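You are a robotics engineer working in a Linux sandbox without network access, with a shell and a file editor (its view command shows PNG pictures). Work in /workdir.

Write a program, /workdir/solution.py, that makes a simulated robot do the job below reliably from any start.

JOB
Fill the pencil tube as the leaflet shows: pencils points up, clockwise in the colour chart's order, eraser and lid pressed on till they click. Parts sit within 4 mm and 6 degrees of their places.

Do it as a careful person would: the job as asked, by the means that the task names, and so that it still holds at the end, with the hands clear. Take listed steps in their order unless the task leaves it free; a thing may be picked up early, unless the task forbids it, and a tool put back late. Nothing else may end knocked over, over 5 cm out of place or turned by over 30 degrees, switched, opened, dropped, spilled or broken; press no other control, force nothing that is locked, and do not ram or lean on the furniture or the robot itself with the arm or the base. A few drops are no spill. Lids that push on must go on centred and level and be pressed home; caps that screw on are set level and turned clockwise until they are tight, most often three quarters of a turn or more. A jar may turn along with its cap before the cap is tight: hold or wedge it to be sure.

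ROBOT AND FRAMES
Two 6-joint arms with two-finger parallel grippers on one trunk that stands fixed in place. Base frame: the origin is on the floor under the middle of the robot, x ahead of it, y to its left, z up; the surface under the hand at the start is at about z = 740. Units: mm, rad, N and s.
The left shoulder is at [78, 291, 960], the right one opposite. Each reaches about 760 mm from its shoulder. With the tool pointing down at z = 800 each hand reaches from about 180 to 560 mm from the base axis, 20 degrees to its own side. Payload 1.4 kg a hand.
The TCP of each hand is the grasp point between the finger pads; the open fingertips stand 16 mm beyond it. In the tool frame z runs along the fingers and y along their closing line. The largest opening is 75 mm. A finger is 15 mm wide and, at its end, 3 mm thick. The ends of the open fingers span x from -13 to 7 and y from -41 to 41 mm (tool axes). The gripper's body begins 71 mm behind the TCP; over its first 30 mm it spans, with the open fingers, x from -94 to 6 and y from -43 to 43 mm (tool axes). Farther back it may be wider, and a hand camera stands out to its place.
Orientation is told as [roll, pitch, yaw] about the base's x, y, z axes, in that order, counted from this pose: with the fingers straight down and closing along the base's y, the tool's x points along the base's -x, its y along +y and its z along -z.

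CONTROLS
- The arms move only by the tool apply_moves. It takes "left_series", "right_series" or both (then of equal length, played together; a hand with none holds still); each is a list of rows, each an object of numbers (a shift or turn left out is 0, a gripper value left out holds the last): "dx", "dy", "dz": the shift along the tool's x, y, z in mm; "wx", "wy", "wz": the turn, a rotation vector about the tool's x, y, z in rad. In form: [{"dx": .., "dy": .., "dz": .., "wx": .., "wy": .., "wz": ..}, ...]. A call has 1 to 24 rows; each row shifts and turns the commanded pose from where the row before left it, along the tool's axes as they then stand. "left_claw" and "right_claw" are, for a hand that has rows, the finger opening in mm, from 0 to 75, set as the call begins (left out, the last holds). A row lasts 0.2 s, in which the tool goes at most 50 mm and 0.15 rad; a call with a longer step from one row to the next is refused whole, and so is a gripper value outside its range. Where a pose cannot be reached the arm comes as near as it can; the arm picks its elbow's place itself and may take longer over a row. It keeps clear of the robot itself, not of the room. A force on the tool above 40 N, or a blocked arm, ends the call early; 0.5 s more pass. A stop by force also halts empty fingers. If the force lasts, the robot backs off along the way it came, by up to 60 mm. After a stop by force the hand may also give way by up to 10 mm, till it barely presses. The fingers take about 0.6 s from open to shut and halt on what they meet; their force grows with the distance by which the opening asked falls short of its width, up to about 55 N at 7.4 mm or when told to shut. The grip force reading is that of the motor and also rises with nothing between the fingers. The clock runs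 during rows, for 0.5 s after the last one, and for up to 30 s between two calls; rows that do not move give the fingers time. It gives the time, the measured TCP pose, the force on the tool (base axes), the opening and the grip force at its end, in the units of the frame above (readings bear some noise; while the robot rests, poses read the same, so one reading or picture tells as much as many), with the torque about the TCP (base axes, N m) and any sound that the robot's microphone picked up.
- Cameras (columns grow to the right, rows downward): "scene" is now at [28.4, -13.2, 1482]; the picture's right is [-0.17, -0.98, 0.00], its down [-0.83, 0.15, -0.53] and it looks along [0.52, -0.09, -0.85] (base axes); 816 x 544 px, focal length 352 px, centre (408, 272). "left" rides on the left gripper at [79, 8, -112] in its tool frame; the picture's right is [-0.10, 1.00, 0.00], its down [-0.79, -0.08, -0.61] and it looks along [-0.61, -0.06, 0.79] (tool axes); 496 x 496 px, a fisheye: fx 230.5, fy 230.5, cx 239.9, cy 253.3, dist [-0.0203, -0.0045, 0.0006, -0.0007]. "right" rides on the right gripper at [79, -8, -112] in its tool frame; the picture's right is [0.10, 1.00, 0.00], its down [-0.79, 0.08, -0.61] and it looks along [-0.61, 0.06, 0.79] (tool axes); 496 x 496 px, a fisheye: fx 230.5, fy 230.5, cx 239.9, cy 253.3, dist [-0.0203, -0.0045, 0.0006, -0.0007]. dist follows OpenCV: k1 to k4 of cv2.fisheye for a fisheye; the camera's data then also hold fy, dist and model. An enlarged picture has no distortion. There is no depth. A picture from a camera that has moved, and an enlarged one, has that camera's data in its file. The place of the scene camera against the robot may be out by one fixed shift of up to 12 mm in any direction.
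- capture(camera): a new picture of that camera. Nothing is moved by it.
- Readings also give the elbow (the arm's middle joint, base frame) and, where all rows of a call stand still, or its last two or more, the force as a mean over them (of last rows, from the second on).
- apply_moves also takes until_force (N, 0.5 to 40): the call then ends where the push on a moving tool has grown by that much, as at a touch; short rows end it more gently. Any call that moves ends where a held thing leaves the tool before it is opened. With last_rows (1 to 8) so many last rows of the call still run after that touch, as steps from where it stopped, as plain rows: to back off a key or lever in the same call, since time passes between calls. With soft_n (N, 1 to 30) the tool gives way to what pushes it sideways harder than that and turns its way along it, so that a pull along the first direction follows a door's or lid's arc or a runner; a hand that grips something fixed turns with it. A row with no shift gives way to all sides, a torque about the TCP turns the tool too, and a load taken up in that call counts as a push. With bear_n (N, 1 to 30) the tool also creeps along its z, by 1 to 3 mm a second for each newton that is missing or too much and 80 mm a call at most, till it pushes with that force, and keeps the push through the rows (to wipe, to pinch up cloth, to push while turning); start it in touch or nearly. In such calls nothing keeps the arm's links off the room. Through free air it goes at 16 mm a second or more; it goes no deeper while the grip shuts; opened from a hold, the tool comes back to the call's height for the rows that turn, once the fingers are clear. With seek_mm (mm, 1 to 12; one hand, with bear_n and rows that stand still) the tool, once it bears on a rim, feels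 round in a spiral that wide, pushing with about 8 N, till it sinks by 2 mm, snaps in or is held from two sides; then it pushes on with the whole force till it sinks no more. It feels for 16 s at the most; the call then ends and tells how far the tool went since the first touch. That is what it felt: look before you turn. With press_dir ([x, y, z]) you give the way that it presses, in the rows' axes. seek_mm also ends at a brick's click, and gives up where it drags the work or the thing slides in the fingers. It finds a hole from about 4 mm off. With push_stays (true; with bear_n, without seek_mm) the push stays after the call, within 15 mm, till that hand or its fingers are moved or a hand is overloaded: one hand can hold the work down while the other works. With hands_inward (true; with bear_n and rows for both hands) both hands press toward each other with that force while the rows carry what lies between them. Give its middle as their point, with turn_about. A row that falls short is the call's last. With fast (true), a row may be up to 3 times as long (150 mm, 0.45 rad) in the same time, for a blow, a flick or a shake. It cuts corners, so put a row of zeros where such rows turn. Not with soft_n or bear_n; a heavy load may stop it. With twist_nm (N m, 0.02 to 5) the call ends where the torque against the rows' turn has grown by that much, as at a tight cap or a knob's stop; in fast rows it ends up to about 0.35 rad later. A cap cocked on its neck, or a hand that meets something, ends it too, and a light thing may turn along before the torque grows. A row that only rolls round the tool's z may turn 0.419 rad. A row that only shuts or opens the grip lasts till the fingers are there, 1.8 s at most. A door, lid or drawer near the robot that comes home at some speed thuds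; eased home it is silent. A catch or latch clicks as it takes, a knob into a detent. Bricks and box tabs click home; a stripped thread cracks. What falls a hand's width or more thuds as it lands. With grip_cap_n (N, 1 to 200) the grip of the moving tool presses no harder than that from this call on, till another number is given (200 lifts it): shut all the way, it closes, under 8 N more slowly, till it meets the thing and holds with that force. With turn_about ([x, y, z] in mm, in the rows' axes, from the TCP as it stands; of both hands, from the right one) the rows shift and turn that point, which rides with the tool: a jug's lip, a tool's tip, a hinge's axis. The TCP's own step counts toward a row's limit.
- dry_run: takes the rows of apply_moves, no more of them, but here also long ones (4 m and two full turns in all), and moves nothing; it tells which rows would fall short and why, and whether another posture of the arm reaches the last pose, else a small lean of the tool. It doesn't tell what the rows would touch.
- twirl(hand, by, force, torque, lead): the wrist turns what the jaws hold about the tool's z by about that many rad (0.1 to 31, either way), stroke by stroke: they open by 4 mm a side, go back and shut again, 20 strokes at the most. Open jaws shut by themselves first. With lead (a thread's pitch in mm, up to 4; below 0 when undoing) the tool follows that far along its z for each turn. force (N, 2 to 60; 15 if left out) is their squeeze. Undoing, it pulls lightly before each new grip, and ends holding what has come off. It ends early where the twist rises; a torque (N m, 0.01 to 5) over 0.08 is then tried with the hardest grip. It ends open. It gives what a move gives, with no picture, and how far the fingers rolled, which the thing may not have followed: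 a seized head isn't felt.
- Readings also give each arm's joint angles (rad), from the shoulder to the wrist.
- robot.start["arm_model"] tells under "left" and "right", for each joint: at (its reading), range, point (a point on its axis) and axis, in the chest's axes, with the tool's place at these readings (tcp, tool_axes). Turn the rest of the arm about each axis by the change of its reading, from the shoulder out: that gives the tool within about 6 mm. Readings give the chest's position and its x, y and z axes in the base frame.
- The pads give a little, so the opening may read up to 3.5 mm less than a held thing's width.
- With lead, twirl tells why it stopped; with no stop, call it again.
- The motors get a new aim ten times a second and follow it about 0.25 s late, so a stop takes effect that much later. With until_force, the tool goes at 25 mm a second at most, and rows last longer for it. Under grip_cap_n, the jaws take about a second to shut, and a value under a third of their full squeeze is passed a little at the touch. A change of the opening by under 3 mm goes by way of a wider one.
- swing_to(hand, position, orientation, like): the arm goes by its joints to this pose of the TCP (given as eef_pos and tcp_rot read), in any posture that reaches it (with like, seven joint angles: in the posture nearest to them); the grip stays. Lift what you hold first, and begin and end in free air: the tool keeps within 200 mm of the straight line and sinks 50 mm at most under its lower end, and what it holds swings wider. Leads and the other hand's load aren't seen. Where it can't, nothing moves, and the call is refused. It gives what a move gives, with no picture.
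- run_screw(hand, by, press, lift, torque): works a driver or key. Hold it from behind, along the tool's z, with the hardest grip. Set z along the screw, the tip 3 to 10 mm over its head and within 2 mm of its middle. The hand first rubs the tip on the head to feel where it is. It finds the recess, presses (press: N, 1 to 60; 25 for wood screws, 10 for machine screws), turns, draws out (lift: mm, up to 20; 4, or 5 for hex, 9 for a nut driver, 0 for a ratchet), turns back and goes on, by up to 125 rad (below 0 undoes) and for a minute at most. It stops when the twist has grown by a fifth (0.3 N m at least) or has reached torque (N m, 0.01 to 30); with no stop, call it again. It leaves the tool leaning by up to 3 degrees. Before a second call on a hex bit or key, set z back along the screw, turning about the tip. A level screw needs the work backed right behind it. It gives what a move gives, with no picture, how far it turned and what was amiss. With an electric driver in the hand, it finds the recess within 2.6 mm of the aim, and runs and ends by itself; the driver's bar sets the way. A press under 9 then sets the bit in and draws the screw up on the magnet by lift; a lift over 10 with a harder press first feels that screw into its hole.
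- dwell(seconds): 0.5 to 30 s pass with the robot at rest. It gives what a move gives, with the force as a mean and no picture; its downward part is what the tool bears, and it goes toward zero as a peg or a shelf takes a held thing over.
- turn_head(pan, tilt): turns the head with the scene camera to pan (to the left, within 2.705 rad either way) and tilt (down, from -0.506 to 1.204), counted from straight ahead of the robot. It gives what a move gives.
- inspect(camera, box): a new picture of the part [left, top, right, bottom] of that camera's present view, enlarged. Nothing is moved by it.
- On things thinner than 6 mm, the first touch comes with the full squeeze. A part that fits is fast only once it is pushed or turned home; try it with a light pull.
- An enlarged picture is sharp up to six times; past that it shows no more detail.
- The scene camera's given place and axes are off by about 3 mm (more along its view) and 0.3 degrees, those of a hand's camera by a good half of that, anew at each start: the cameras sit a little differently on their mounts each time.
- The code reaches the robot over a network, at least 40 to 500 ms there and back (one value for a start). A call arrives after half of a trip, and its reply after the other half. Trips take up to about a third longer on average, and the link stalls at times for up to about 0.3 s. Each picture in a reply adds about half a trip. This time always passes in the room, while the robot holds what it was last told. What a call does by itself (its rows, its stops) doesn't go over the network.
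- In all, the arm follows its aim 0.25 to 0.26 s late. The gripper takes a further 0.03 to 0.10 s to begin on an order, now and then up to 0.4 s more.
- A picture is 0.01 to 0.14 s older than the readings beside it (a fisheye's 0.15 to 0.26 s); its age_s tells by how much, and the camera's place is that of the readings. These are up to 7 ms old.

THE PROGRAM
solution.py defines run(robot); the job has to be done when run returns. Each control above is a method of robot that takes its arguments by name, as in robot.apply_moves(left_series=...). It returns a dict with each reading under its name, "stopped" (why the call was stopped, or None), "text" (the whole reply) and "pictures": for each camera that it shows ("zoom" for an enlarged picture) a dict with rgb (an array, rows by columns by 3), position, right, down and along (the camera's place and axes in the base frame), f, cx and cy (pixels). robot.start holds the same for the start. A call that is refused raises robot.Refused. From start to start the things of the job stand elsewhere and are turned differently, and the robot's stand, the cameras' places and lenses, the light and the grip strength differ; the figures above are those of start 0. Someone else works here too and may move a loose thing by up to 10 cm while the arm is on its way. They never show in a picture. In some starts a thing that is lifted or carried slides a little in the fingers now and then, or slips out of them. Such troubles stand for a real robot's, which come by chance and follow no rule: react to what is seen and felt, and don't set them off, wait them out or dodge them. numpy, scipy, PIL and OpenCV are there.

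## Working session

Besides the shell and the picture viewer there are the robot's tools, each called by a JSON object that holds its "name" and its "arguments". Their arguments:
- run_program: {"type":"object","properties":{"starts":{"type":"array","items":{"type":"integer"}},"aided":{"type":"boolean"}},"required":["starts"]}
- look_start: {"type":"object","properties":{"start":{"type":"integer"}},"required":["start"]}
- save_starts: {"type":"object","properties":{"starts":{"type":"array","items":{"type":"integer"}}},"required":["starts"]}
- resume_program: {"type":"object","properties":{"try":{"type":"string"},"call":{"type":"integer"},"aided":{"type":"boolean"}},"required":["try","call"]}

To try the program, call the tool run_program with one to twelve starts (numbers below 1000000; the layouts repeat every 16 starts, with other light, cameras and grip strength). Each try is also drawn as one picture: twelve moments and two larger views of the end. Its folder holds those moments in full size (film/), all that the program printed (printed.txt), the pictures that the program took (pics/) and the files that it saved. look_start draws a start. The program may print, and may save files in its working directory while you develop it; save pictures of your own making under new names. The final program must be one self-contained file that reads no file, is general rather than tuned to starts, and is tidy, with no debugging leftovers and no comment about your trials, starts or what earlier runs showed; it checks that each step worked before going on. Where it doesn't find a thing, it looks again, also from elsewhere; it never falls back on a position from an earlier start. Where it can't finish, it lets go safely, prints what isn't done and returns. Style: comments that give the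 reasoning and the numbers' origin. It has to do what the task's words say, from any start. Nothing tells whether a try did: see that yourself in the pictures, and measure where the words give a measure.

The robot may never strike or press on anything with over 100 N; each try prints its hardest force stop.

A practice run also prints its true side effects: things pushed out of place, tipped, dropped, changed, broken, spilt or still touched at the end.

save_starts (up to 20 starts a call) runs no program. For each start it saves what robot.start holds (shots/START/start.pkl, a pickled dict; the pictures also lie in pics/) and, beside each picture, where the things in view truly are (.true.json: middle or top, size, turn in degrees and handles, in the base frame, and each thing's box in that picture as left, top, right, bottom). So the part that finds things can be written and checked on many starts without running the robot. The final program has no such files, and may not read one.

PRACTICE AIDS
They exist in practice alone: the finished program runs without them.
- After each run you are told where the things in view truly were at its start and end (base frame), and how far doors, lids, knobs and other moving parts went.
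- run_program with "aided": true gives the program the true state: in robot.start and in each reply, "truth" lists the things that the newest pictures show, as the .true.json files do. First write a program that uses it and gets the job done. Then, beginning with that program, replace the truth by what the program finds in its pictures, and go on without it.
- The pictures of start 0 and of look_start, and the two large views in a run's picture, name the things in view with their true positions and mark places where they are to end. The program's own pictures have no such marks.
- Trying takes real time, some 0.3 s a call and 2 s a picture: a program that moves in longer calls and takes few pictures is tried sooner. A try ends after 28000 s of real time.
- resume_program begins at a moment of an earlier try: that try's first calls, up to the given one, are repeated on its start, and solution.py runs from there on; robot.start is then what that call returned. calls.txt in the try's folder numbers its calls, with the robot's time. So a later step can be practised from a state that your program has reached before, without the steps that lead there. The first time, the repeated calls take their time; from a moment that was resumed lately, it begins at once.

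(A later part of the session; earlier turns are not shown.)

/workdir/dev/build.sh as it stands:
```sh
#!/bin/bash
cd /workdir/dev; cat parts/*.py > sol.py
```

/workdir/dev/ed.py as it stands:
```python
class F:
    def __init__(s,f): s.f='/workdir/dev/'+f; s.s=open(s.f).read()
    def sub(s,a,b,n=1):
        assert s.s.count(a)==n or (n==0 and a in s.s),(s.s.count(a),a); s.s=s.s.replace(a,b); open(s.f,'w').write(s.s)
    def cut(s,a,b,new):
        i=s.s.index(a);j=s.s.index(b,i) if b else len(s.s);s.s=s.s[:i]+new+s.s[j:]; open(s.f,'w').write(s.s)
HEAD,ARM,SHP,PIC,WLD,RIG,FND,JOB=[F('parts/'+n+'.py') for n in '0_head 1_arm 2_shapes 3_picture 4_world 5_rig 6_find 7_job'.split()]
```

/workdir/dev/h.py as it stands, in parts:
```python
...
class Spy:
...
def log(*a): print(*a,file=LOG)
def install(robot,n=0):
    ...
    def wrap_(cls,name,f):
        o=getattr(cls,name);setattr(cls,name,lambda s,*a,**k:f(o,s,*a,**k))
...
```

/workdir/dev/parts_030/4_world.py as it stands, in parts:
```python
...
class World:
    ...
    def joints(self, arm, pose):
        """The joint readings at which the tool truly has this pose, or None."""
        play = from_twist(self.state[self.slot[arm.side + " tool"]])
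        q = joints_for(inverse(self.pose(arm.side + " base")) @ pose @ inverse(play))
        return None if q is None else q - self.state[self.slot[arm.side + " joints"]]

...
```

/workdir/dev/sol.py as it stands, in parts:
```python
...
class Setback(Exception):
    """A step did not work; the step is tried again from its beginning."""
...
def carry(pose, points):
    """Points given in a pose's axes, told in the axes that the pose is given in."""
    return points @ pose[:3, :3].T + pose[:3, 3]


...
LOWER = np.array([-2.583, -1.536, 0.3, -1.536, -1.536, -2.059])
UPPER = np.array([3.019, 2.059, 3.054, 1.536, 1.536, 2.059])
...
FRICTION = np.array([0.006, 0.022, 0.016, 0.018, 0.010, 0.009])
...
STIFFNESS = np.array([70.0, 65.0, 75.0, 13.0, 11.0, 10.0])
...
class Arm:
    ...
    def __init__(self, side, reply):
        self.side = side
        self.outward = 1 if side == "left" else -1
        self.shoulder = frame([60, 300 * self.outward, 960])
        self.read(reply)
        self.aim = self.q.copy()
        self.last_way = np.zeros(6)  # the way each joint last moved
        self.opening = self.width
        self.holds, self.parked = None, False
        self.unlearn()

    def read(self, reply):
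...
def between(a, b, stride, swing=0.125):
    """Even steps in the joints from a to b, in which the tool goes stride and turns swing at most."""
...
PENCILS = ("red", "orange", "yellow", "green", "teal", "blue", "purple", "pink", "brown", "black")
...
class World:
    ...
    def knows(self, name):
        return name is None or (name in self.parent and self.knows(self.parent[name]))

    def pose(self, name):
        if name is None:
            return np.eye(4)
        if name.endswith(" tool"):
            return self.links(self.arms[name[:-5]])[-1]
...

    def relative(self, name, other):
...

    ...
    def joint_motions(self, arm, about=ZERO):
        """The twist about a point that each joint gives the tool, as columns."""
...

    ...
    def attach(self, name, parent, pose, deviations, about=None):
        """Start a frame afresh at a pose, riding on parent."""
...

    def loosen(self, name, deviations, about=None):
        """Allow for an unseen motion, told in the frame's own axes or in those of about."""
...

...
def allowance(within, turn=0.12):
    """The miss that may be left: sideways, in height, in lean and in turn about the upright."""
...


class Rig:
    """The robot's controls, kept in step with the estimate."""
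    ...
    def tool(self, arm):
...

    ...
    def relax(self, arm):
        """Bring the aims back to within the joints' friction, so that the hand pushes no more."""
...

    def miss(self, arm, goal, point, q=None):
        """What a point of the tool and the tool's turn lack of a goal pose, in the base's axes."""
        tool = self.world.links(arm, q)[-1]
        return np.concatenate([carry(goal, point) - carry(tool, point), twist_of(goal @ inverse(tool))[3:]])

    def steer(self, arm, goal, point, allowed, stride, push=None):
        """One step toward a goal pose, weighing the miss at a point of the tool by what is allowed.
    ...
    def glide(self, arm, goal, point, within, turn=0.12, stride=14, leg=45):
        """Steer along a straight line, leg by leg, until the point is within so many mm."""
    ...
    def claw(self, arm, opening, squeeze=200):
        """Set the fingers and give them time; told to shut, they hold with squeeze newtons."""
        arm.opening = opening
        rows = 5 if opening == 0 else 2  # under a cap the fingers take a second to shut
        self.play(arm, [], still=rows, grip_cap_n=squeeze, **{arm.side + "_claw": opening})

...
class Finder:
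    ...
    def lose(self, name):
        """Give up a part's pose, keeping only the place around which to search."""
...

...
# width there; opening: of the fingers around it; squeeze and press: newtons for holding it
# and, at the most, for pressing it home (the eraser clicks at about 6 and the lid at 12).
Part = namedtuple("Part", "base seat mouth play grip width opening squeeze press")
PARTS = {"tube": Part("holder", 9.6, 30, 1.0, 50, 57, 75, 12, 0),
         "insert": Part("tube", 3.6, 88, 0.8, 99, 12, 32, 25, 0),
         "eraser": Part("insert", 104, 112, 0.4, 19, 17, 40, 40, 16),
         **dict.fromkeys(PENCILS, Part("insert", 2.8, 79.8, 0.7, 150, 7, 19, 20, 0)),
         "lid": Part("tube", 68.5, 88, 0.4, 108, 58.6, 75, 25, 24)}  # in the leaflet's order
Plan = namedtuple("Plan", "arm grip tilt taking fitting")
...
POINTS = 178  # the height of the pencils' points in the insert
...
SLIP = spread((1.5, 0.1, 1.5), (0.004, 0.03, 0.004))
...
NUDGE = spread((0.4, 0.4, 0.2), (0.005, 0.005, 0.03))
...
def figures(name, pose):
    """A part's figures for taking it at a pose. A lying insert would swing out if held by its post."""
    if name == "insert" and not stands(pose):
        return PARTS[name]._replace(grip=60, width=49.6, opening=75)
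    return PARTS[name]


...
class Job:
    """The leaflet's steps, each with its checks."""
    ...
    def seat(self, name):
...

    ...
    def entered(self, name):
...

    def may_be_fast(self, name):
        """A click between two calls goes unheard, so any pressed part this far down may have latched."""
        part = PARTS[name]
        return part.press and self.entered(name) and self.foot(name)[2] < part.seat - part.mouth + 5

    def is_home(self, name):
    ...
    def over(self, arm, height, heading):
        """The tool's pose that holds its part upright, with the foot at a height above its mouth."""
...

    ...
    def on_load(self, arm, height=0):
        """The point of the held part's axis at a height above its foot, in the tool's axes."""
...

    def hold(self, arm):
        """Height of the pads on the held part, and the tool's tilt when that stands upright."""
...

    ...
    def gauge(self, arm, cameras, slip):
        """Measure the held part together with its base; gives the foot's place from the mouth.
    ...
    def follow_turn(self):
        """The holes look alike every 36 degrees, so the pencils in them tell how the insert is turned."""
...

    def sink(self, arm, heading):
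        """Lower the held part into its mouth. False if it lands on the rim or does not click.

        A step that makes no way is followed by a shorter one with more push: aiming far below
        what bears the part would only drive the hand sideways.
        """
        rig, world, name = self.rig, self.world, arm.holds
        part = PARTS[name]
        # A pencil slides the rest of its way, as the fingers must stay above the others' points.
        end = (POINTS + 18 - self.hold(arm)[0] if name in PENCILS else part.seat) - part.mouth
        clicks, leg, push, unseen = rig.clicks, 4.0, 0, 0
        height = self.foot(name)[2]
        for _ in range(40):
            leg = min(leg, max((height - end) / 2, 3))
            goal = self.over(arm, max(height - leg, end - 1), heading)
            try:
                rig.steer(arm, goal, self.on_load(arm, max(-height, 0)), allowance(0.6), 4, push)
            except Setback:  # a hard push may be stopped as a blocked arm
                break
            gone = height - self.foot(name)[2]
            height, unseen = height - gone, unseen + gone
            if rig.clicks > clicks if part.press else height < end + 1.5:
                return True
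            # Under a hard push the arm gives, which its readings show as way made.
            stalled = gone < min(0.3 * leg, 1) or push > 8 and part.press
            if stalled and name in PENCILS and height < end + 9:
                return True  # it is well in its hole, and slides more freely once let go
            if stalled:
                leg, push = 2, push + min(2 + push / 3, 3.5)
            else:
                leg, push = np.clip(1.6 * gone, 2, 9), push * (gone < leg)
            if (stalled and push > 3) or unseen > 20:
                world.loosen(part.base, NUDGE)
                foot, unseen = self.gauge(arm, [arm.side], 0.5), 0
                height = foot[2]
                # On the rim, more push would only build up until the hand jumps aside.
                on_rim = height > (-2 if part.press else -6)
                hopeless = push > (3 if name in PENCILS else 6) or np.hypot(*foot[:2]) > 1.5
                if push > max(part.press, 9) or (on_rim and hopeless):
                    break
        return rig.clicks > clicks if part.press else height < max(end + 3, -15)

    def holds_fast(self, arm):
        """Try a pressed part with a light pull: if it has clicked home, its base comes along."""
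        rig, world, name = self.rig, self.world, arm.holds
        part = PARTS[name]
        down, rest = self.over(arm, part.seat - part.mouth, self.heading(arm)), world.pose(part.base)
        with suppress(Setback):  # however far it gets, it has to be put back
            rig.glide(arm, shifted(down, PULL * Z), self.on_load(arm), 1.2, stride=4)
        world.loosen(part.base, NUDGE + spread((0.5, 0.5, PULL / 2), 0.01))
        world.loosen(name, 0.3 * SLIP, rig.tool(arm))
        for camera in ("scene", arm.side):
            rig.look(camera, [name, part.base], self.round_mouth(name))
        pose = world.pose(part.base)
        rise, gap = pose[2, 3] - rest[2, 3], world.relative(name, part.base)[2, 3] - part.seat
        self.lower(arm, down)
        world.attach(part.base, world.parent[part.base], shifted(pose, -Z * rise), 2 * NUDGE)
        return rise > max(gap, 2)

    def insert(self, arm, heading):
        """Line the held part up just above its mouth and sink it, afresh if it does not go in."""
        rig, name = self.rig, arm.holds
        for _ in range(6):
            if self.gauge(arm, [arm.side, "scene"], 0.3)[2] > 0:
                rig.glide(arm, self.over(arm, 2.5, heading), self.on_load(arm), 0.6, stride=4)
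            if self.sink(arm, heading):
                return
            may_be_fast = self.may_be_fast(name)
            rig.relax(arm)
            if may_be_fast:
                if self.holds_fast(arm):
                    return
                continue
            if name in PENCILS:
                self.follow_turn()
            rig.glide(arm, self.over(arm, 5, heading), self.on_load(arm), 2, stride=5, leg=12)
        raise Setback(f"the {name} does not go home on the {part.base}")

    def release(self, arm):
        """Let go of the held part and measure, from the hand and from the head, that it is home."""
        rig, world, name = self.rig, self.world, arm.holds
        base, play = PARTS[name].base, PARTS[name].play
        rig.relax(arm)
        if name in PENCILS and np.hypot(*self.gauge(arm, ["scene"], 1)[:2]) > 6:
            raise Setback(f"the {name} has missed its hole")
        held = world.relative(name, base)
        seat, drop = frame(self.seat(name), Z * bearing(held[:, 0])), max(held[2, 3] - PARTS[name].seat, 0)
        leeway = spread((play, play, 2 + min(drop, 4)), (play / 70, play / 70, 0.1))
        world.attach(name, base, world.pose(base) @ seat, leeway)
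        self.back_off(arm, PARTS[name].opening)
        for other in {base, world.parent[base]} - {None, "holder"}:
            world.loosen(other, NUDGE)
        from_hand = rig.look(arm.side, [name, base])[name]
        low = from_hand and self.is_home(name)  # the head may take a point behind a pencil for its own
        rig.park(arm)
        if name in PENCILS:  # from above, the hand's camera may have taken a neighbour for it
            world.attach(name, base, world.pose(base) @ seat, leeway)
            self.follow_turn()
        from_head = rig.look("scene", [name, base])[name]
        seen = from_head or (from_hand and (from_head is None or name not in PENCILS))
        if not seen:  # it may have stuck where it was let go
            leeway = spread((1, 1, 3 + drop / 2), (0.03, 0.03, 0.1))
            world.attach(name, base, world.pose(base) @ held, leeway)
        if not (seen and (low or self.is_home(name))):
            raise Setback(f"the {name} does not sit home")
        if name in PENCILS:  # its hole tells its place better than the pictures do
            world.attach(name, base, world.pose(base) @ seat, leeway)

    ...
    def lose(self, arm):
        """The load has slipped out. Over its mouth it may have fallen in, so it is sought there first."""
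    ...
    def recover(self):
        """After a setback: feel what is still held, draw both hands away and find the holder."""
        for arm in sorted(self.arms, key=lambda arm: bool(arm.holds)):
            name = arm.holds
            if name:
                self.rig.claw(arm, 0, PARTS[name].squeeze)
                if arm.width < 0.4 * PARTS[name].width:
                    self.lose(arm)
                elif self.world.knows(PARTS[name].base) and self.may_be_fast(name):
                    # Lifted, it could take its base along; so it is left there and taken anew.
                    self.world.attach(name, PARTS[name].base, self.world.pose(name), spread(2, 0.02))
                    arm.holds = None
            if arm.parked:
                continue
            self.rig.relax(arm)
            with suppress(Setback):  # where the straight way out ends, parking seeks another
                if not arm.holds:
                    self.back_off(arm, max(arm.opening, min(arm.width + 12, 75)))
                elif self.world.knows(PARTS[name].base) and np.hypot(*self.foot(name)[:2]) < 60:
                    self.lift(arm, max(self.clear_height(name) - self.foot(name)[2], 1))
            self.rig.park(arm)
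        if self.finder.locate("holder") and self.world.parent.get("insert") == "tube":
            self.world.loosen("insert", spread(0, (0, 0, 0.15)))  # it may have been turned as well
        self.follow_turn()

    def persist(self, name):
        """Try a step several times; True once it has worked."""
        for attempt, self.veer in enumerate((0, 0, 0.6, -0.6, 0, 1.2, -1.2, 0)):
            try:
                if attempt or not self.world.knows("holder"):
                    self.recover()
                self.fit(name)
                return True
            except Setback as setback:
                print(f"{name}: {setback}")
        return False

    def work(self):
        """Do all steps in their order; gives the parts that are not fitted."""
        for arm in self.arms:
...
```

```bash
cd /workdir/dev; cat > e3.py <<'EOF'
from ed import *
RIG.sub('''    def miss(self, arm, goal, point, q=None):
''','''    def press(self, arm, point, force):
        """Push down with a point of the tool and ease off in one call; between calls nothing is heard."""
        give = -force * self.world.joint_motions(arm, carry(self.tool(arm), point))[2] / 1000 / STIFFNESS
        full = np.clip(arm.q + give + np.clip(give, -FRICTION, FRICTION), LOWER + 0.005, UPPER - 0.005)
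        self.play(arm, between(arm.aim, full, 18) + [full] * 3 + between(full, arm.q, 40))

    def miss(self, arm, goal, point, q=None):
''')
RIG.sub('''        arm.opening = opening
        rows = 5''','''        arm.opening, arm.squeeze = opening, squeeze
        rows = 5''')
ARM.sub("        self.opening = self.width\n","        self.opening, self.squeeze = self.width, 200\n")
JOB.sub("self.rig.claw(arm, 0, PARTS[name].squeeze)","self.rig.claw(arm, 0, arm.squeeze)")
JOB.sub("_replace(grip=60, width=49.6, opening=75)","_replace(grip=60, width=49.6, opening=75, squeeze=45)")
JOB.sub('''# and, at the most, for pressing it home (the eraser clicks at about 6 and the lid at 12).''',
'''# and for pressing it home (the eraser clicks at about 6 and the lid at 12).''')
JOB.sub("17, 40, 40, 16)","17, 40, 40, 8)")
JOB.sub("58.6, 75, 25, 24)","58.6, 75, 25, 14)")
JOB.sub('''        part = PARTS[name]
        return part.press and self.entered(name) and self.foot(name)[2] < part.seat - part.mouth + 5
''','''        x, y, z = self.world.relative(name, PARTS[name].base)[:3, 3] - self.seat(name)
        return PARTS[name].press and np.hypot(x, y) < 6 and z < 5
''')
JOB.cut("    def sink(self, arm, heading):","    def holds_fast(",'''    def sink(self, arm, heading):
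        """Lower the held part into its mouth and down to its seat. False if it lands on the rim.

        A step that makes no way is followed by a shorter one with more push: aiming far below
        what bears the part would only drive the hand sideways.
        """
        rig, world, name = self.rig, self.world, arm.holds
        part = PARTS[name]
        # A pencil slides the rest of its way, as the fingers must stay above the others' points.
        end = (POINTS + 18 - self.hold(arm)[0] if name in PENCILS else part.seat) - part.mouth
        # It slides more freely once let go, so it may stall earlier; a catch stalls its part 2 mm up.
        near = end + (9 if name in PENCILS else 3 if part.press else 0)
        clicks, leg, push, unseen = rig.clicks, 4.0, 0, 0
        height = self.foot(name)[2]
        for _ in range(40):
            leg = min(leg, max((height - end) / 2, 3))
            goal = self.over(arm, max(height - leg, end - 1), heading)
            try:
                rig.steer(arm, goal, self.on_load(arm, max(-height, 0)), allowance(0.6), 4, push)
            except Setback:  # a push may be stopped as a blocked arm
                break
            gone = height - self.foot(name)[2]
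            height, unseen, stalled = height - gone, unseen + gone, gone < min(0.3 * leg, 1)
            if height < end + 1.5 or (stalled and height < near) or (part.press and rig.clicks > clicks):
                return True
            if stalled:
                leg, push = 2, push + min(2 + push / 3, 3.5)
            else:
                leg, push = np.clip(1.6 * gone, 2, 9), push * (gone < leg)
            if (stalled and push > 3) or unseen > 20:
                world.loosen(part.base, NUDGE)
                foot, unseen = self.gauge(arm, [arm.side], 0.5), 0
                height = foot[2]
                # On the rim, more push would only build up until the hand jumps aside.
                on_rim = height > (-2 if part.press else -6)
                hopeless = push > (3 if name in PENCILS else 6) or np.hypot(*foot[:2]) > 1.5
                if push > 9 or (on_rim and hopeless):
                    break
        return height < max(end + 3, -15)

    def press_home(self, arm, clicks):
        """Press the held part, harder each time, till there is a new click; failing that, try it."""
        for force in PARTS[arm.holds].press + np.array([0, 2.5, 5]):
            if self.rig.clicks == clicks:
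                self.rig.press(arm, self.on_load(arm), force)
        return self.rig.clicks > clicks or self.holds_fast(arm)

''')
JOB.sub('''        part = PARTS[name]
        down, rest = self.over(''','''        part = PARTS[name]
        self.gauge(arm, [arm.side, "scene"], 1)
        down, rest = self.over(''')
JOB.cut("    def insert(self, arm, heading):","    def release(",'''    def insert(self, arm, heading):
        """Line the held part up just above its mouth and sink it, afresh if it does not go in."""
        rig, name, clicks = self.rig, arm.holds, self.rig.clicks
        for _ in range(6):
            if self.gauge(arm, [arm.side, "scene"], 0.3)[2] > 0:
                rig.glide(arm, self.over(arm, 2.5, heading), self.on_load(arm), 0.6, stride=4)
            if not (self.sink(arm, heading) or self.may_be_fast(name)):
                rig.relax(arm)
                if name in PENCILS:
                    self.follow_turn()
                rig.glide(arm, self.over(arm, 5, heading), self.on_load(arm), 2, stride=5, leg=12)
            elif not PARTS[name].press or self.press_home(arm, clicks):
                return
        raise Setback(f"the {name} does not go home on the {PARTS[name].base}")

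''')
JOB.sub('''                print(f"{name}: {setback}")
        return False
''','''                print(f"{name}: {setback}")
            if attempt % 3 == 2 and self.world.knows(name) and self.world.parent[name] is None:
                self.finder.lose(name)  # what keeps failing may be a mere likeness of the part
        return False
''')
EOF
python3 e3.py && ./build.sh && cat > undef.py <<'EOF'
import ast,sys,builtins,symtable
src=open(sys.argv[1]).read();top=symtable.symtable(src,'s','exec')
G={s.get_name() for s in top.get_symbols() if s.is_assigned() or s.is_imported() or s.is_namespace()}|set(dir(builtins))
used=set()
def walk(t,path):
    for s in t.get_symbols():
        if s.is_global() and s.is_referenced():
            used.add(s.get_name())
            if s.get_name() not in G: print('UNDEFINED',path,s.get_name())
        if t.get_type()=='function' and s.is_local() and not s.is_referenced() and not s.is_free() and s.get_name() not in('_','self'):
            if not any(s.get_name() in free(c) for c in t.get_children()): print('unused',path,s.get_name())
    for c in t.get_children(): walk(c,path+'.'+c.get_name())
def free(t): return {s.get_name() for s in t.get_symbols() if s.is_free()}
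walk(top,'')
print('unused globals',G-set(dir(builtins))-used)
tree=ast.parse(src);attrs={n.attr for n in ast.walk(tree) if isinstance(n,ast.Attribute) and isinstance(n.ctx,ast.Load)}
print('unused methods',[f.name for c in tree.body if isinstance(c,ast.ClassDef) for f in c.body if isinstance(f,ast.FunctionDef) and f.name not in attrs and not f.name.startswith('__')])
print('unread attrs',{n.attr for n in ast.walk(tree) if isinstance(n,ast.Attribute) and isinstance(n.ctx,ast.Store)}-attrs)
print('long',[(i+1,len(l)) for i,l in enumerate(src.splitlines()) if len(l)>108])
EOF
python3 undef.py sol.py
cat > pulltest.py <<'EOF'
import sys
sys.path.insert(0,'/workdir/dev')
import h
from h import *
def run(robot,pencils=(),drops=False,deaf=True):
    t0=time.time();spy=install(robot);rng=np.random.default_rng(int(robot.start['left_eef_pos'][0]*10))
    todo={'eraser','insert',('tube','lid','none')[rng.integers(3)]} if drops else set()
    o=Job.persist;Job.persist=lambda s,k:o(s,k) if k in pencils or k not in PENCILS else True
    play=Rig.play
    def p(s,arm,aims,*a,**k):
        if arm.holds in todo and len(aims)>5:
            todo.discard(arm.holds);n=int(rng.integers(1,max(2,len(aims)*.4)));log('DROP',arm.holds,n,len(aims))
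            play(s,arm,aims[:n],0);play(s,arm,aims[n:n+3],2,**{arm.side+'_claw':75});log('dropped at',s.tool(arm)[:3,3]);play(s,arm,aims[n+3:n+6],2)
            return 'test drop'
        return play(s,arm,aims,*a,**k)
    Rig.play=p
    if deaf: Rig.listen=lambda s,r:r
    press=Rig.press
    def pr(s,arm,point,force):
        rel=lambda:s.world.relative(arm.holds,PARTS[arm.holds].base)[:3,3];a=rel();press(s,arm,point,force)
        log(spy.n,'PRESS',arm.holds,force,a,'>',rel(),'F',arm.force,'w',arm.width,{k:v for k,v in spy.last.items() if 'reach' in k or 'stop' in k})
    Rig.press=pr
    hf=Job.holds_fast
    def f(s,arm):
        L=Job.lower;n=arm.holds;b=PARTS[n].base;z=s.world.pose(b)[2,3]
        def lo(s,arm,pose): log(spy.n,'PULLED',n,'rise %.1f gap %.1f'%(s.world.pose(b)[2,3]-z,s.world.relative(n,b)[2,3]-PARTS[n].seat));L(s,arm,pose)
        Job.lower=lo
        try: r=hf(s,arm)
        finally: Job.lower=L
        log(spy.n,'VERDICT',n,r,s.foot(n));return r
    Job.holds_fast=f
    try: sol.run(spy)
    except Exception: log(traceback.format_exc(limit=-3));print('CRASH')
    log('wall',time.time()-t0,h.SPY.wall,'cpu',time.process_time())
EOF
cp pulltest.py ../solution.py
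```

```text
unused .Arm.trunk_gap hand
unused .Shape.outline radius
unused .Shape.hides.genexpr .0
unused .Picture.edge_maps plus
unused .Picture.edge_maps cross
unused .Picture.edge_maps.genexpr .0
unused .Picture.edge_maps.genexpr .0
unused .Picture.edges_near line
unused .Picture.edges_near tangents
unused .Picture.edges_near.genexpr .0
unused .pencil_foot seen
unused .pencil_foot.genexpr .0
unused .Template.scores window
unused .Template.scores brush
unused .World.links base
unused .World.pieces links
unused .World.pieces half
unused .World.obstacles ignore
unused .World.blinds margin
unused .World.visible.genexpr .0
unused .Rig.play.genexpr .0
unused .Rig.travel ends
unused .Rig.travel.genexpr .0
unused .best_shift.genexpr .0
unused .round_guesses turns
unused .round_guesses shifts
unused .Finder.find.genexpr .0
unused .Finder.likeliest.genexpr .0
unused .Job.ease.genexpr .0
unused .Job.ease.genexpr .0
unused .Job.ease.genexpr .0
unused .Job.best_heading.genexpr .0
unused .Job.fitting_tilt.genexpr .0
unused .Job.see_load.genexpr .0
unused .Job.gauge names
unused .Job.gauge focus
unused .Job.gauge.genexpr .0
unused .Job.follow_turn.merit.genexpr .0
unused .Job.hand_over.genexpr .0
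unused .Job.hand_over.genexpr .0
unused .Job.fit.genexpr .0
unused globals {'FINGER', 'SHAFT', 'run', 'linear_sum_assignment'}
unused methods []
unread attrs {'force'}
long []
```

{"name": "run_program", "arguments": {"starts": [80,82,86,89]}}

```text
start 80: the program ran to its end; ended at 348 s after 241 calls; force stops 0; side effects: none; picture: runs/031_start80/film.png
truly, at the start (base frame, mm): round stone holder middle [500.0, -155.0, 755.0], turned -93.0 degrees; short card tube middle [336.0, -186.0, 784.0], turned -6.0 degrees; ten-hole insert middle [665.0, -321.0, 796.0], turned 175.0 degrees; red drawing pencil middle [519.0, 103.0, 761.0], turned -89.0 degrees; orange drawing pencil middle [521.0, 7.0, 761.0], turned -89.0 degrees; yellow drawing pencil middle [519.0, 175.0, 761.0], turned -89.0 degrees; green drawing pencil middle [520.0, 55.0, 761.0], turned -89.0 degrees; teal drawing pencil middle [521.0, -41.0, 761.0], turned -89.0 degrees; blue drawing pencil middle [519.0, 127.0, 761.0], turned -89.0 degrees; purple drawing pencil middle [520.0, 31.0, 761.0], turned -89.0 degrees; pink drawing pencil middle [519.0, 151.0, 761.0], turned -89.0 degrees; brown drawing pencil middle [521.0, -17.0, 761.0], turned -89.0 degrees; black drawing pencil middle [520.0, 79.0, 761.0], turned -89.0 degrees; round cap eraser middle [642.0, -141.0, 752.0], turned 79.0 degrees; tall clear lid middle [569.0, -530.0, 801.0], turned -104.0 degrees; pencil tray middle [520.0, 67.0, 750.0], turned -89.0 degrees
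truly, at the end (base frame, mm): round stone holder middle [501.0, -155.0, 755.0], turned -93.0 degrees; short card tube middle [500.0, -155.0, 794.0], turned -12.0 degrees; ten-hole insert middle [500.0, -155.0, 810.0], turned -136.0 degrees; red drawing pencil middle [519.0, 103.0, 761.0], turned -89.0 degrees; orange drawing pencil middle [521.0, 7.0, 761.0], turned -89.0 degrees; yellow drawing pencil middle [519.0, 175.0, 761.0], turned -89.0 degrees; green drawing pencil middle [520.0, 55.0, 761.0], turned -89.0 degrees; teal drawing pencil middle [521.0, -41.0, 761.0], turned -89.0 degrees; blue drawing pencil middle [519.0, 127.0, 761.0], turned -89.0 degrees; purple drawing pencil middle [520.0, 31.0, 761.0], turned -89.0 degrees; pink drawing pencil middle [519.0, 151.0, 761.0], turned -89.0 degrees; brown drawing pencil middle [521.0, -17.0, 761.0], turned -89.0 degrees; black drawing pencil middle [520.0, 79.0, 761.0], turned -89.0 degrees; round cap eraser middle [500.0, -155.0, 870.0], turned 80.0 degrees; tall clear lid middle [500.0, -155.0, 879.0], turned -35.0 degrees; teal t-shirt middle [524.0, -720.0, 775.0]
241 The pencil tube is filled and closed.

start 82: the program ran to its end; ended at 307 s after 217 calls; force stops 0; side effects: none; picture: runs/031_start82/film.png
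truly, at the start (base frame, mm): round stone holder middle [459.0, -99.0, 755.0], turned 98.0 degrees; short card tube middle [550.0, -284.0, 790.0], turned 104.0 degrees; ten-hole insert middle [378.0, -262.0, 796.0], turned 13.0 degrees; red drawing pencil middle [520.0, 151.0, 761.0], turned -90.0 degrees; orange drawing pencil middle [520.0, 55.0, 761.0], turned -90.0 degrees; yellow drawing pencil middle [520.0, 223.0, 761.0], turned -90.0 degrees; green drawing pencil middle [520.0, 103.0, 761.0], turned -90.0 degrees; teal drawing pencil middle [520.0, 7.0, 761.0], turned -90.0 degrees; blue drawing pencil middle [520.0, 175.0, 761.0], turned -90.0 degrees; purple drawing pencil middle [520.0, 79.0, 761.0], turned -90.0 degrees; pink drawing pencil middle [520.0, 199.0, 761.0], turned -90.0 degrees; brown drawing pencil middle [520.0, 31.0, 761.0], turned -90.0 degrees; black drawing pencil middle [520.0, 127.0, 761.0], turned -90.0 degrees; round cap eraser middle [649.0, -183.0, 752.0], turned 30.0 degrees; tall clear lid middle [422.0, -488.0, 801.0], turned -89.0 degrees; pencil tray middle [520.0, 115.0, 750.0], turned -90.0 degrees
truly, at the end (base frame, mm): round stone holder middle [459.0, -99.0, 755.0], turned 98.0 degrees; short card tube middle [459.0, -99.0, 794.0], turned 128.0 degrees; ten-hole insert middle [459.0, -100.0, 810.0], turned 63.0 degrees; red drawing pencil middle [520.0, 151.0, 761.0], turned -90.0 degrees; orange drawing pencil middle [520.0, 55.0, 761.0], turned -90.0 degrees; yellow drawing pencil middle [520.0, 223.0, 761.0], turned -90.0 degrees; green drawing pencil middle [520.0, 103.0, 761.0], turned -90.0 degrees; teal drawing pencil middle [520.0, 7.0, 761.0], turned -90.0 degrees; blue drawing pencil middle [520.0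, 175.0, 761.0], turned -90.0 degrees; purple drawing pencil middle [520.0, 79.0, 761.0], turned -90.0 degrees; pink drawing pencil middle [520.0, 199.0, 761.0], turned -90.0 degrees; brown drawing pencil middle [520.0, 31.0, 761.0], turned -90.0 degrees; black drawing pencil middle [520.0, 127.0, 761.0], turned -90.0 degrees; round cap eraser middle [459.0, -100.0, 870.0], turned 78.0 degrees; tall clear lid middle [459.0, -99.0, 879.0], turned -14.0 degrees; teal t-shirt middle [524.0, -670.0, 775.0]
217 The pencil tube is filled and closed.

start 86: the program ran to its end; ended at 291 s after 250 calls; force stops 0; side effects: none; picture: runs/031_start86/film.png
truly, at the start (base frame, mm): round stone holder middle [503.0, -148.0, 755.0], turned -88.0 degrees; short card tube middle [637.0, -201.0, 784.0], turned 144.0 degrees; ten-hole insert middle [650.0, -385.0, 796.0], turned 148.0 degrees; red drawing pencil middle [520.0, 101.0, 761.0], turned -90.0 degrees; orange drawing pencil middle [520.0, 5.0, 761.0], turned -90.0 degrees; yellow drawing pencil middle [520.0, 173.0, 761.0], turned -90.0 degrees; green drawing pencil middle [520.0, 53.0, 761.0], turned -90.0 degrees; teal drawing pencil middle [520.0, -43.0, 761.0], turned -90.0 degrees; blue drawing pencil middle [520.0, 125.0, 761.0], turned -90.0 degrees; purple drawing pencil middle [520.0, 29.0, 761.0], turned -90.0 degrees; pink drawing pencil middle [520.0, 149.0, 761.0], turned -90.0 degrees; brown drawing pencil middle [520.0, -19.0, 761.0], turned -90.0 degrees; black drawing pencil middle [520.0, 77.0, 761.0], turned -90.0 degrees; round cap eraser middle [493.0, -423.0, 758.0], turned -108.0 degrees; tall clear lid middle [485.0, -294.0, 807.0], turned 88.0 degrees; tube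 tray middle [515.0, -340.0, 747.0], turned -90.0 degrees
truly, at the end (base frame, mm): round stone holder middle [503.0, -148.0, 755.0], turned -88.0 degrees; short card tube middle [503.0, -148.0, 794.0], turned -158.0 degrees; ten-hole insert middle [503.0, -147.0, 810.0], turned -160.0 degrees; red drawing pencil middle [520.0, 101.0, 761.0], turned -90.0 degrees; orange drawing pencil middle [520.0, 5.0, 761.0], turned -90.0 degrees; yellow drawing pencil middle [520.0, 173.0, 761.0], turned -90.0 degrees; green drawing pencil middle [520.0, 53.0, 761.0], turned -90.0 degrees; teal drawing pencil middle [520.0, -43.0, 761.0], turned -90.0 degrees; blue drawing pencil middle [520.0, 125.0, 761.0], turned -90.0 degrees; purple drawing pencil middle [520.0, 29.0, 761.0], turned -90.0 degrees; pink drawing pencil middle [520.0, 149.0, 761.0], turned -90.0 degrees; brown drawing pencil middle [520.0, -19.0, 761.0], turned -90.0 degrees; black drawing pencil middle [520.0, 77.0, 761.0], turned -90.0 degrees; round cap eraser middle [503.0, -147.0, 870.0], turned -48.0 degrees; tall clear lid middle [503.0, -148.0, 879.0], turned 124.0 degrees; teal t-shirt middle [524.0, -720.0, 775.0]
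250 The pencil tube is filled and closed.

start 89: the program ran to its end; ended at 402 s after 288 calls; force stops 0; side effects: none; picture: runs/031_start89/film.png
truly, at the start (base frame, mm): round stone holder middle [631.0, 131.0, 755.0], turned 139.0 degrees; short card tube middle [392.0, 103.0, 784.0], turned 44.0 degrees; ten-hole insert middle [704.0, -21.0, 802.0], turned 179.0 degrees; red drawing pencil middle [437.0, 297.0, 761.0], turned -45.0 degrees; orange drawing pencil middle [505.0, 229.0, 761.0], turned -45.0 degrees; yellow drawing pencil middle [386.0, 348.0, 761.0], turned -45.0 degrees; green drawing pencil middle [471.0, 263.0, 761.0], turned -45.0 degrees; teal drawing pencil middle [539.0, 196.0, 761.0], turned -45.0 degrees; blue drawing pencil middle [420.0, 314.0, 761.0], turned -45.0 degrees; purple drawing pencil middle [488.0, 246.0, 761.0], turned -45.0 degrees; pink drawing pencil middle [403.0, 331.0, 761.0], turned -45.0 degrees; brown drawing pencil middle [522.0, 212.0, 761.0], turned -45.0 degrees; black drawing pencil middle [454.0, 280.0, 761.0], turned -45.0 degrees; round cap eraser middle [632.0, -125.0, 752.0], turned -163.0 degrees; tall clear lid middle [566.0, -28.0, 801.0], turned -57.0 degrees; pencil tray middle [463.0, 272.0, 750.0], turned -45.0 degrees
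truly, at the end (base frame, mm): round stone holder middle [631.0, 131.0, 755.0], turned 139.0 degrees; short card tube middle [631.0, 132.0, 794.0], turned 51.0 degrees; ten-hole insert middle [630.0, 131.0, 810.0], turned 169.0 degrees; red drawing pencil middle [437.0, 297.0, 761.0], turned -45.0 degrees; orange drawing pencil middle [505.0, 229.0, 761.0], turned -45.0 degrees; yellow drawing pencil middle [386.0, 348.0, 761.0], turned -45.0 degrees; green drawing pencil middle [471.0, 263.0, 761.0], turned -45.0 degrees; teal drawing pencil middle [539.0, 196.0, 761.0], turned -45.0 degrees; blue drawing pencil middle [420.0, 314.0, 761.0], turned -45.0 degrees; purple drawing pencil middle [488.0, 246.0, 761.0], turned -45.0 degrees; pink drawing pencil middle [403.0, 331.0, 761.0], turned -45.0 degrees; brown drawing pencil middle [522.0, 212.0, 761.0], turned -45.0 degrees; black drawing pencil middle [454.0, 280.0, 761.0], turned -45.0 degrees; round cap eraser middle [630.0, 131.0, 870.0], turned 166.0 degrees; tall clear lid middle [631.0, 132.0, 879.0], turned -65.0 degrees
288 The pencil tube is filled and closed.
```

```bash
cd /workdir; cp dev/sol_028.py solution.py; for d in runs/031_*; do echo == $d; grep -E "PRESS|HEARD|PULLED|VERDICT|STOPPED|PRINT" $d/log.txt | cut -c1-170; done; grep -n -w -E "FINGER|SHAFT|linear_sum_assignment" dev/sol.py; grep -n "\.force" dev/sol.py
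```

```text
== runs/031_start80
161 HEARD snap apply_moves
161 PRESS eraser 8.0 [ -0.3   0.  105.9] > [ -0.3  -0.6 105.4] F [0.7 0.4 0.4] w 15.7 {'stopped': None}
162 PRESS eraser 10.5 [ -0.3  -0.6 105.4] > [  0.5  -0.  105.1] F [-2.6 -0.9  1.9] w 15.7 {'stopped': None}
163 PRESS eraser 13.0 [  0.5  -0.  105.1] > [  0.1  -1.  105.1] F [-3.2 -0.2  1.6] w 15.7 {'stopped': None}
169 PULLED eraser rise 6.2 gap 0.7
172 VERDICT eraser True [-2. -1. -7.]
222 HEARD snap apply_moves
222 PRESS lid 14.0 [-1.3  0.1 68.2] > [-0.3  0.2 67.4] F [-0.2 -0.1  1.7] w 57.5 {'stopped': None}
223 PRESS lid 16.5 [-0.3  0.2 67.4] > [ 1.   0.7 67.5] F [ 1.5 -0.1  2.9] w 57.5 {'stopped': None}
224 PRESS lid 19.0 [ 1.   0.7 67.5] > [ 1.2  2.2 67.3] F [-0.5 -0.1  2.3] w 57.5 {'stopped': None}
231 PULLED lid rise 6.2 gap -0.9
233 VERDICT lid True [ -1.3  -0.3 -19.8]
241 PRINT The pencil tube is filled and closed.
== runs/031_start82
143 HEARD snap apply_moves
144 PRESS eraser 8.0 [  1.7   0.3 105.2] > [  2.3  -0.8 105.8] F [-2.7 -2.3  1. ] w 15.5 {'stopped': None}
145 PRESS eraser 10.5 [  2.3  -0.8 105.8] > [  2.8  -1.  105.9] F [-0.4 -0.2  1.5] w 15.5 {'stopped': None}
146 PRESS eraser 13.0 [  2.8  -1.  105.9] > [  3.1  -1.2 106.1] F [-0.1 -0.8  1.5] w 15.5 {'stopped': None}
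151 PULLED eraser rise 6.0 gap 1.0
154 VERDICT eraser True [-0.4  1.3 -6.8]
195 HEARD snap apply_moves
195 PRESS lid 14.0 [-1.4  0.5 69.3] > [-0.2  0.4 67.8] F [1.3 0.6 2.2] w 57.8 {'stopped': None}
196 PRESS lid 16.5 [-0.2  0.4 67.8] > [ 1.8  1.  67.6] F [-2.  -1.5  0.2] w 57.8 {'stopped': None}
197 PRESS lid 19.0 [ 1.8  1.  67.6] > [ 2.4  1.9 68. ] F [ 1.  -0.1  0.1] w 57.8 {'stopped': None}
207 PULLED lid rise 10.2 gap -4.9
209 VERDICT lid True [ -0.4  -1.1 -20. ]
217 PRINT The pencil tube is filled and closed.
== runs/031_start86
143 HEARD snap apply_moves
144 PRESS eraser 8.0 [ -0.6  -0.3 103.6] > [  0.5  -0.3 104.6] F [ 1.3 -0.3  2.1] w 15.8 {'stopped': None}
145 PRESS eraser 10.5 [  0.5  -0.3 104.6] > [  1.1   0.6 104.3] F [0.4 0.2 2.6] w 15.8 {'stopped': None}
146 PRESS eraser 13.0 [  1.1   0.6 104.3] > [  1.    0.3 104.3] F [-1.2 -1.7  1.6] w 15.8 {'stopped': None}
156 PULLED eraser rise 5.1 gap 0.9
158 VERDICT eraser True [-0.9 -0.  -7.4]
230 HEARD snap apply_moves
230 PRESS lid 14.0 [-0.3  1.  69.6] > [ 3.  -0.5 68.4] F [2.1 0.1 2.8] w 58.2 {'stopped': None}
231 PRESS lid 16.5 [ 3.  -0.5 68.4] > [ 4.9 -2.  68.5] F [-1.7 -0.6  1.2] w 58.2 {'stopped': None}
232 PRESS lid 19.0 [ 4.9 -2.  68.5] > [ 6.2 -3.8 68.4] F [0.7 0.1 1.7] w 58.0 {'stopped': None}
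239 PULLED lid rise 7.6 gap -1.2
242 VERDICT lid True [ -1.   -0.  -21.1]
250 PRINT The pencil tube is filled and closed.
== runs/031_start89
205 HEARD snap apply_moves
206 PRESS eraser 8.0 [ -2.7   0.9 104.6] > [ -0.9   3.  104.7] F [-4.6  0.9 -0.5] w 15.9 {'stopped': None}
207 PRESS eraser 10.5 [ -0.9   3.  104.7] > [ -0.1   1.9 104.7] F [-6.7  1.3 -0.6] w 15.9 {'stopped': None}
208 PRESS eraser 13.0 [ -0.1   1.9 104.7] > [  0.2   2.4 104.7] F [-6.1  0.3  0.8] w 15.9 {'stopped': None}
215 PULLED eraser rise 5.2 gap 0.5
218 VERDICT eraser True [-1.3  1.5 -7.7]
266 HEARD snap apply_moves
266 PRESS lid 14.0 [-2.  -0.7 67.9] > [ 2.1 -1.8 67.9] F [ 0.3 -0.5 -0.8] w 58.0 {'stopped': None}
267 PRESS lid 16.5 [ 2.1 -1.8 67.9] > [ 7.6 -5.8 68.3] F [-0.9 -0.6 -0.1] w 58.0 {'stopped': None}
268 PRESS lid 19.0 [ 7.6 -5.8 68.3] > [ 11.7 -12.4  68.5] F [-1.8  0.5  0.7] w 58.0 {'stopped': None}
278 PULLED lid rise 4.4 gap -1.0
280 VERDICT lid True [ -2.1  -0.4 -21.1]
288 PRINT The pencil tube is filled and closed.
22:from scipy.optimize import linear_sum_assignment
157:FINGER = [(6.5, 3, 16), (-7.5, 3, 16), (10, 25, -69), (-89, 12, -69)]
158:FINGERS = {side: Hull([(x, side * y, z) for x, thick, z in FINGER for y in (0, thick)])
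391:SHAFT = np.tile(circle(2.6, 0, 5), (5, 1)) + on_axis(*np.linspace(4, 148, 25))
396:                [(name, SHAFT), ("cedar", on_axis(162, 166))],
220:        self.force = np.array(reply[self.side + "_force"])
```

```bash
cd /workdir; python3 - <<'EOF'
import json,glob,re,numpy as np
np.set_printoptions(precision=3,suppress=True,linewidth=200)
for d in sorted(glob.glob('runs/031_*')):
    ns={int(l.split()[0]):l.split()[2:4] for l in open(d+'/log.txt') if ' PRESS ' in l}
    for l in open(d+'/joints.jsonl'):
        j=json.loads(l)
        if j['n']+1 in ns: print(d[-2:],ns[j['n']+1],j['side'][0],j['rows'],'q',np.array(j['q0']).round(2),'dq',((np.array(j['q1'])-j['q0'])*1e3).round().astype(int))
EOF
```

```text
80 ['eraser', '8.0'] r 1 q [ 0.22  0.41  1.77  0.4  -0.38 -0.47] dq [-1  1  2 -8 -1 -1]
80 ['eraser', '10.5'] r 9 q [ 0.22  0.41  1.77  0.39 -0.38 -0.47] dq [ 0  2 -2  1  2 -1]
80 ['eraser', '13.0'] r 11 q [ 0.22  0.41  1.77  0.39 -0.38 -0.48] dq [ 2  2 -2  0  0  0]
80 ['lid', '14.0'] r 1 q [ 0.23  0.34  1.64  0.57 -0.35 -0.44] dq [ 0 10  2 -6 -2  0]
80 ['lid', '16.5'] r 12 q [ 0.23  0.35  1.65  0.57 -0.35 -0.44] dq [ 0  3  0 -4  0 -1]
80 ['lid', '19.0'] r 13 q [ 0.23  0.35  1.65  0.56 -0.35 -0.45] dq [-2  1 -1 -4 -3 -1]
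82 ['eraser', '8.0'] r 1 q [ 0.4   0.4   1.77  0.45 -0.34 -0.54] dq [  2 -26  57 -71  19  53]
82 ['eraser', '10.5'] r 8 q [ 0.41  0.37  1.82  0.38 -0.32 -0.49] dq [-2  0 -1 -4 -1  7]
82 ['eraser', '13.0'] r 11 q [ 0.4   0.37  1.82  0.37 -0.32 -0.48] dq [ 0  2 -2  0 -1  0]
82 ['lid', '14.0'] r 1 q [ 0.41  0.27  1.76  0.51 -0.24 -0.35] dq [  2  11  -1   2  -5 -18]
82 ['lid', '16.5'] r 12 q [ 0.41  0.28  1.76  0.51 -0.25 -0.36] dq [-1  4  2 -8 -1  0]
82 ['lid', '19.0'] r 13 q [ 0.41  0.28  1.76  0.5  -0.25 -0.36] dq [ 0  1  2 -9 -2  1]
86 ['eraser', '8.0'] r 1 q [ 0.25  0.5   1.64  0.5  -0.3  -0.47] dq [ 1 13 -2  1  3  3]
86 ['eraser', '10.5'] r 8 q [ 0.25  0.52  1.64  0.5  -0.3  -0.46] dq [ 0 -3  3 -6 -4  0]
86 ['eraser', '13.0'] r 11 q [ 0.25  0.51  1.64  0.49 -0.3  -0.46] dq [ 2 -1  3 -4 -2 -2]
86 ['lid', '14.0'] r 1 q [ 0.27  0.41  1.61  0.57 -0.21 -0.3 ] dq [2 1 0 0 2 5]
86 ['lid', '16.5'] r 12 q [ 0.28  0.41  1.61  0.57 -0.21 -0.3 ] dq [  3   4   2 -14   1   1]
86 ['lid', '19.0'] r 14 q [ 0.28  0.41  1.61  0.55 -0.21 -0.3 ] dq [ 0  1  1 -9 -1  3]
89 ['eraser', '8.0'] l 1 q [-0.18  0.97  0.89  0.67  0.54  0.67] dq [ 0  8 -3 16 -6  1]
89 ['eraser', '10.5'] l 10 q [-0.18  0.98  0.89  0.69  0.54  0.67] dq [  3   0   3 -10   0   3]
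89 ['eraser', '13.0'] l 13 q [-0.18  0.98  0.89  0.68  0.54  0.67] dq [ -2   5 -10   5   0   0]
89 ['lid', '14.0'] l 1 q [-0.17  0.64  1.49  0.    0.47  0.3 ] dq [-2 13  1 -1  5  8]
89 ['lid', '16.5'] l 17 q [-0.18  0.65  1.49  0.    0.48  0.3 ] dq [  3   5   5 -27   5  -6]
89 ['lid', '19.0'] l 19 q [-0.17  0.65  1.5  -0.03  0.49  0.3 ] dq [  1  10   1 -35   8 -13]
```

```bash
cd /workdir/dev; cat > e4.py <<'EOF'
from ed import *
HEAD.sub("from scipy.optimize import linear_sum_assignment\n","")
ARM.sub('''        self.force = np.array(reply[self.side + "_force"])\n''','')
JOB.cut("    def press_home(self, arm, clicks):","    def holds_fast(",'''    def press_home(self, arm, clicks):
        """Press the held part, harder each time, till there is a new click; failing that, try it."""
        rig, name, pose = self.rig, arm.holds, self.world.pose(arm.holds)
        for force in PARTS[name].press + np.array([0, 2.5, 5]):
            if rig.clicks == clicks:
                rig.press(arm, self.on_load(arm), force)
                # Its base holds the part still, while the hand may have turned on it.
                self.world.attach(name, arm.side + " tool", pose, SLIP, rig.tool(arm))
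        return rig.clicks > clicks or self.holds_fast(arm)

''')
JOB.sub('''        self.gauge(arm, [arm.side, "scene"], 1)
        down, rest''','''        self.gauge(arm, [arm.side, "scene"], 0.5)
        down, rest''')
H=F('h.py')
H.sub("    Q={}\n","    Q={}\n    wrap_(Arm,'read',lambda o,s,r:(o(s,r),setattr(s,'force',np.array(r[s.side+'_force']))))\n")
EOF
python3 e4.py && ./build.sh && python3 undef.py sol.py | grep -v "^unused \."; sed 's/drops=False,deaf=True/drops=True,deaf=False/' pulltest.py > ../solution.py
```

```text
unused globals {'SHAFT', 'FINGER', 'run'}
unused methods []
unread attrs set()
long []
```

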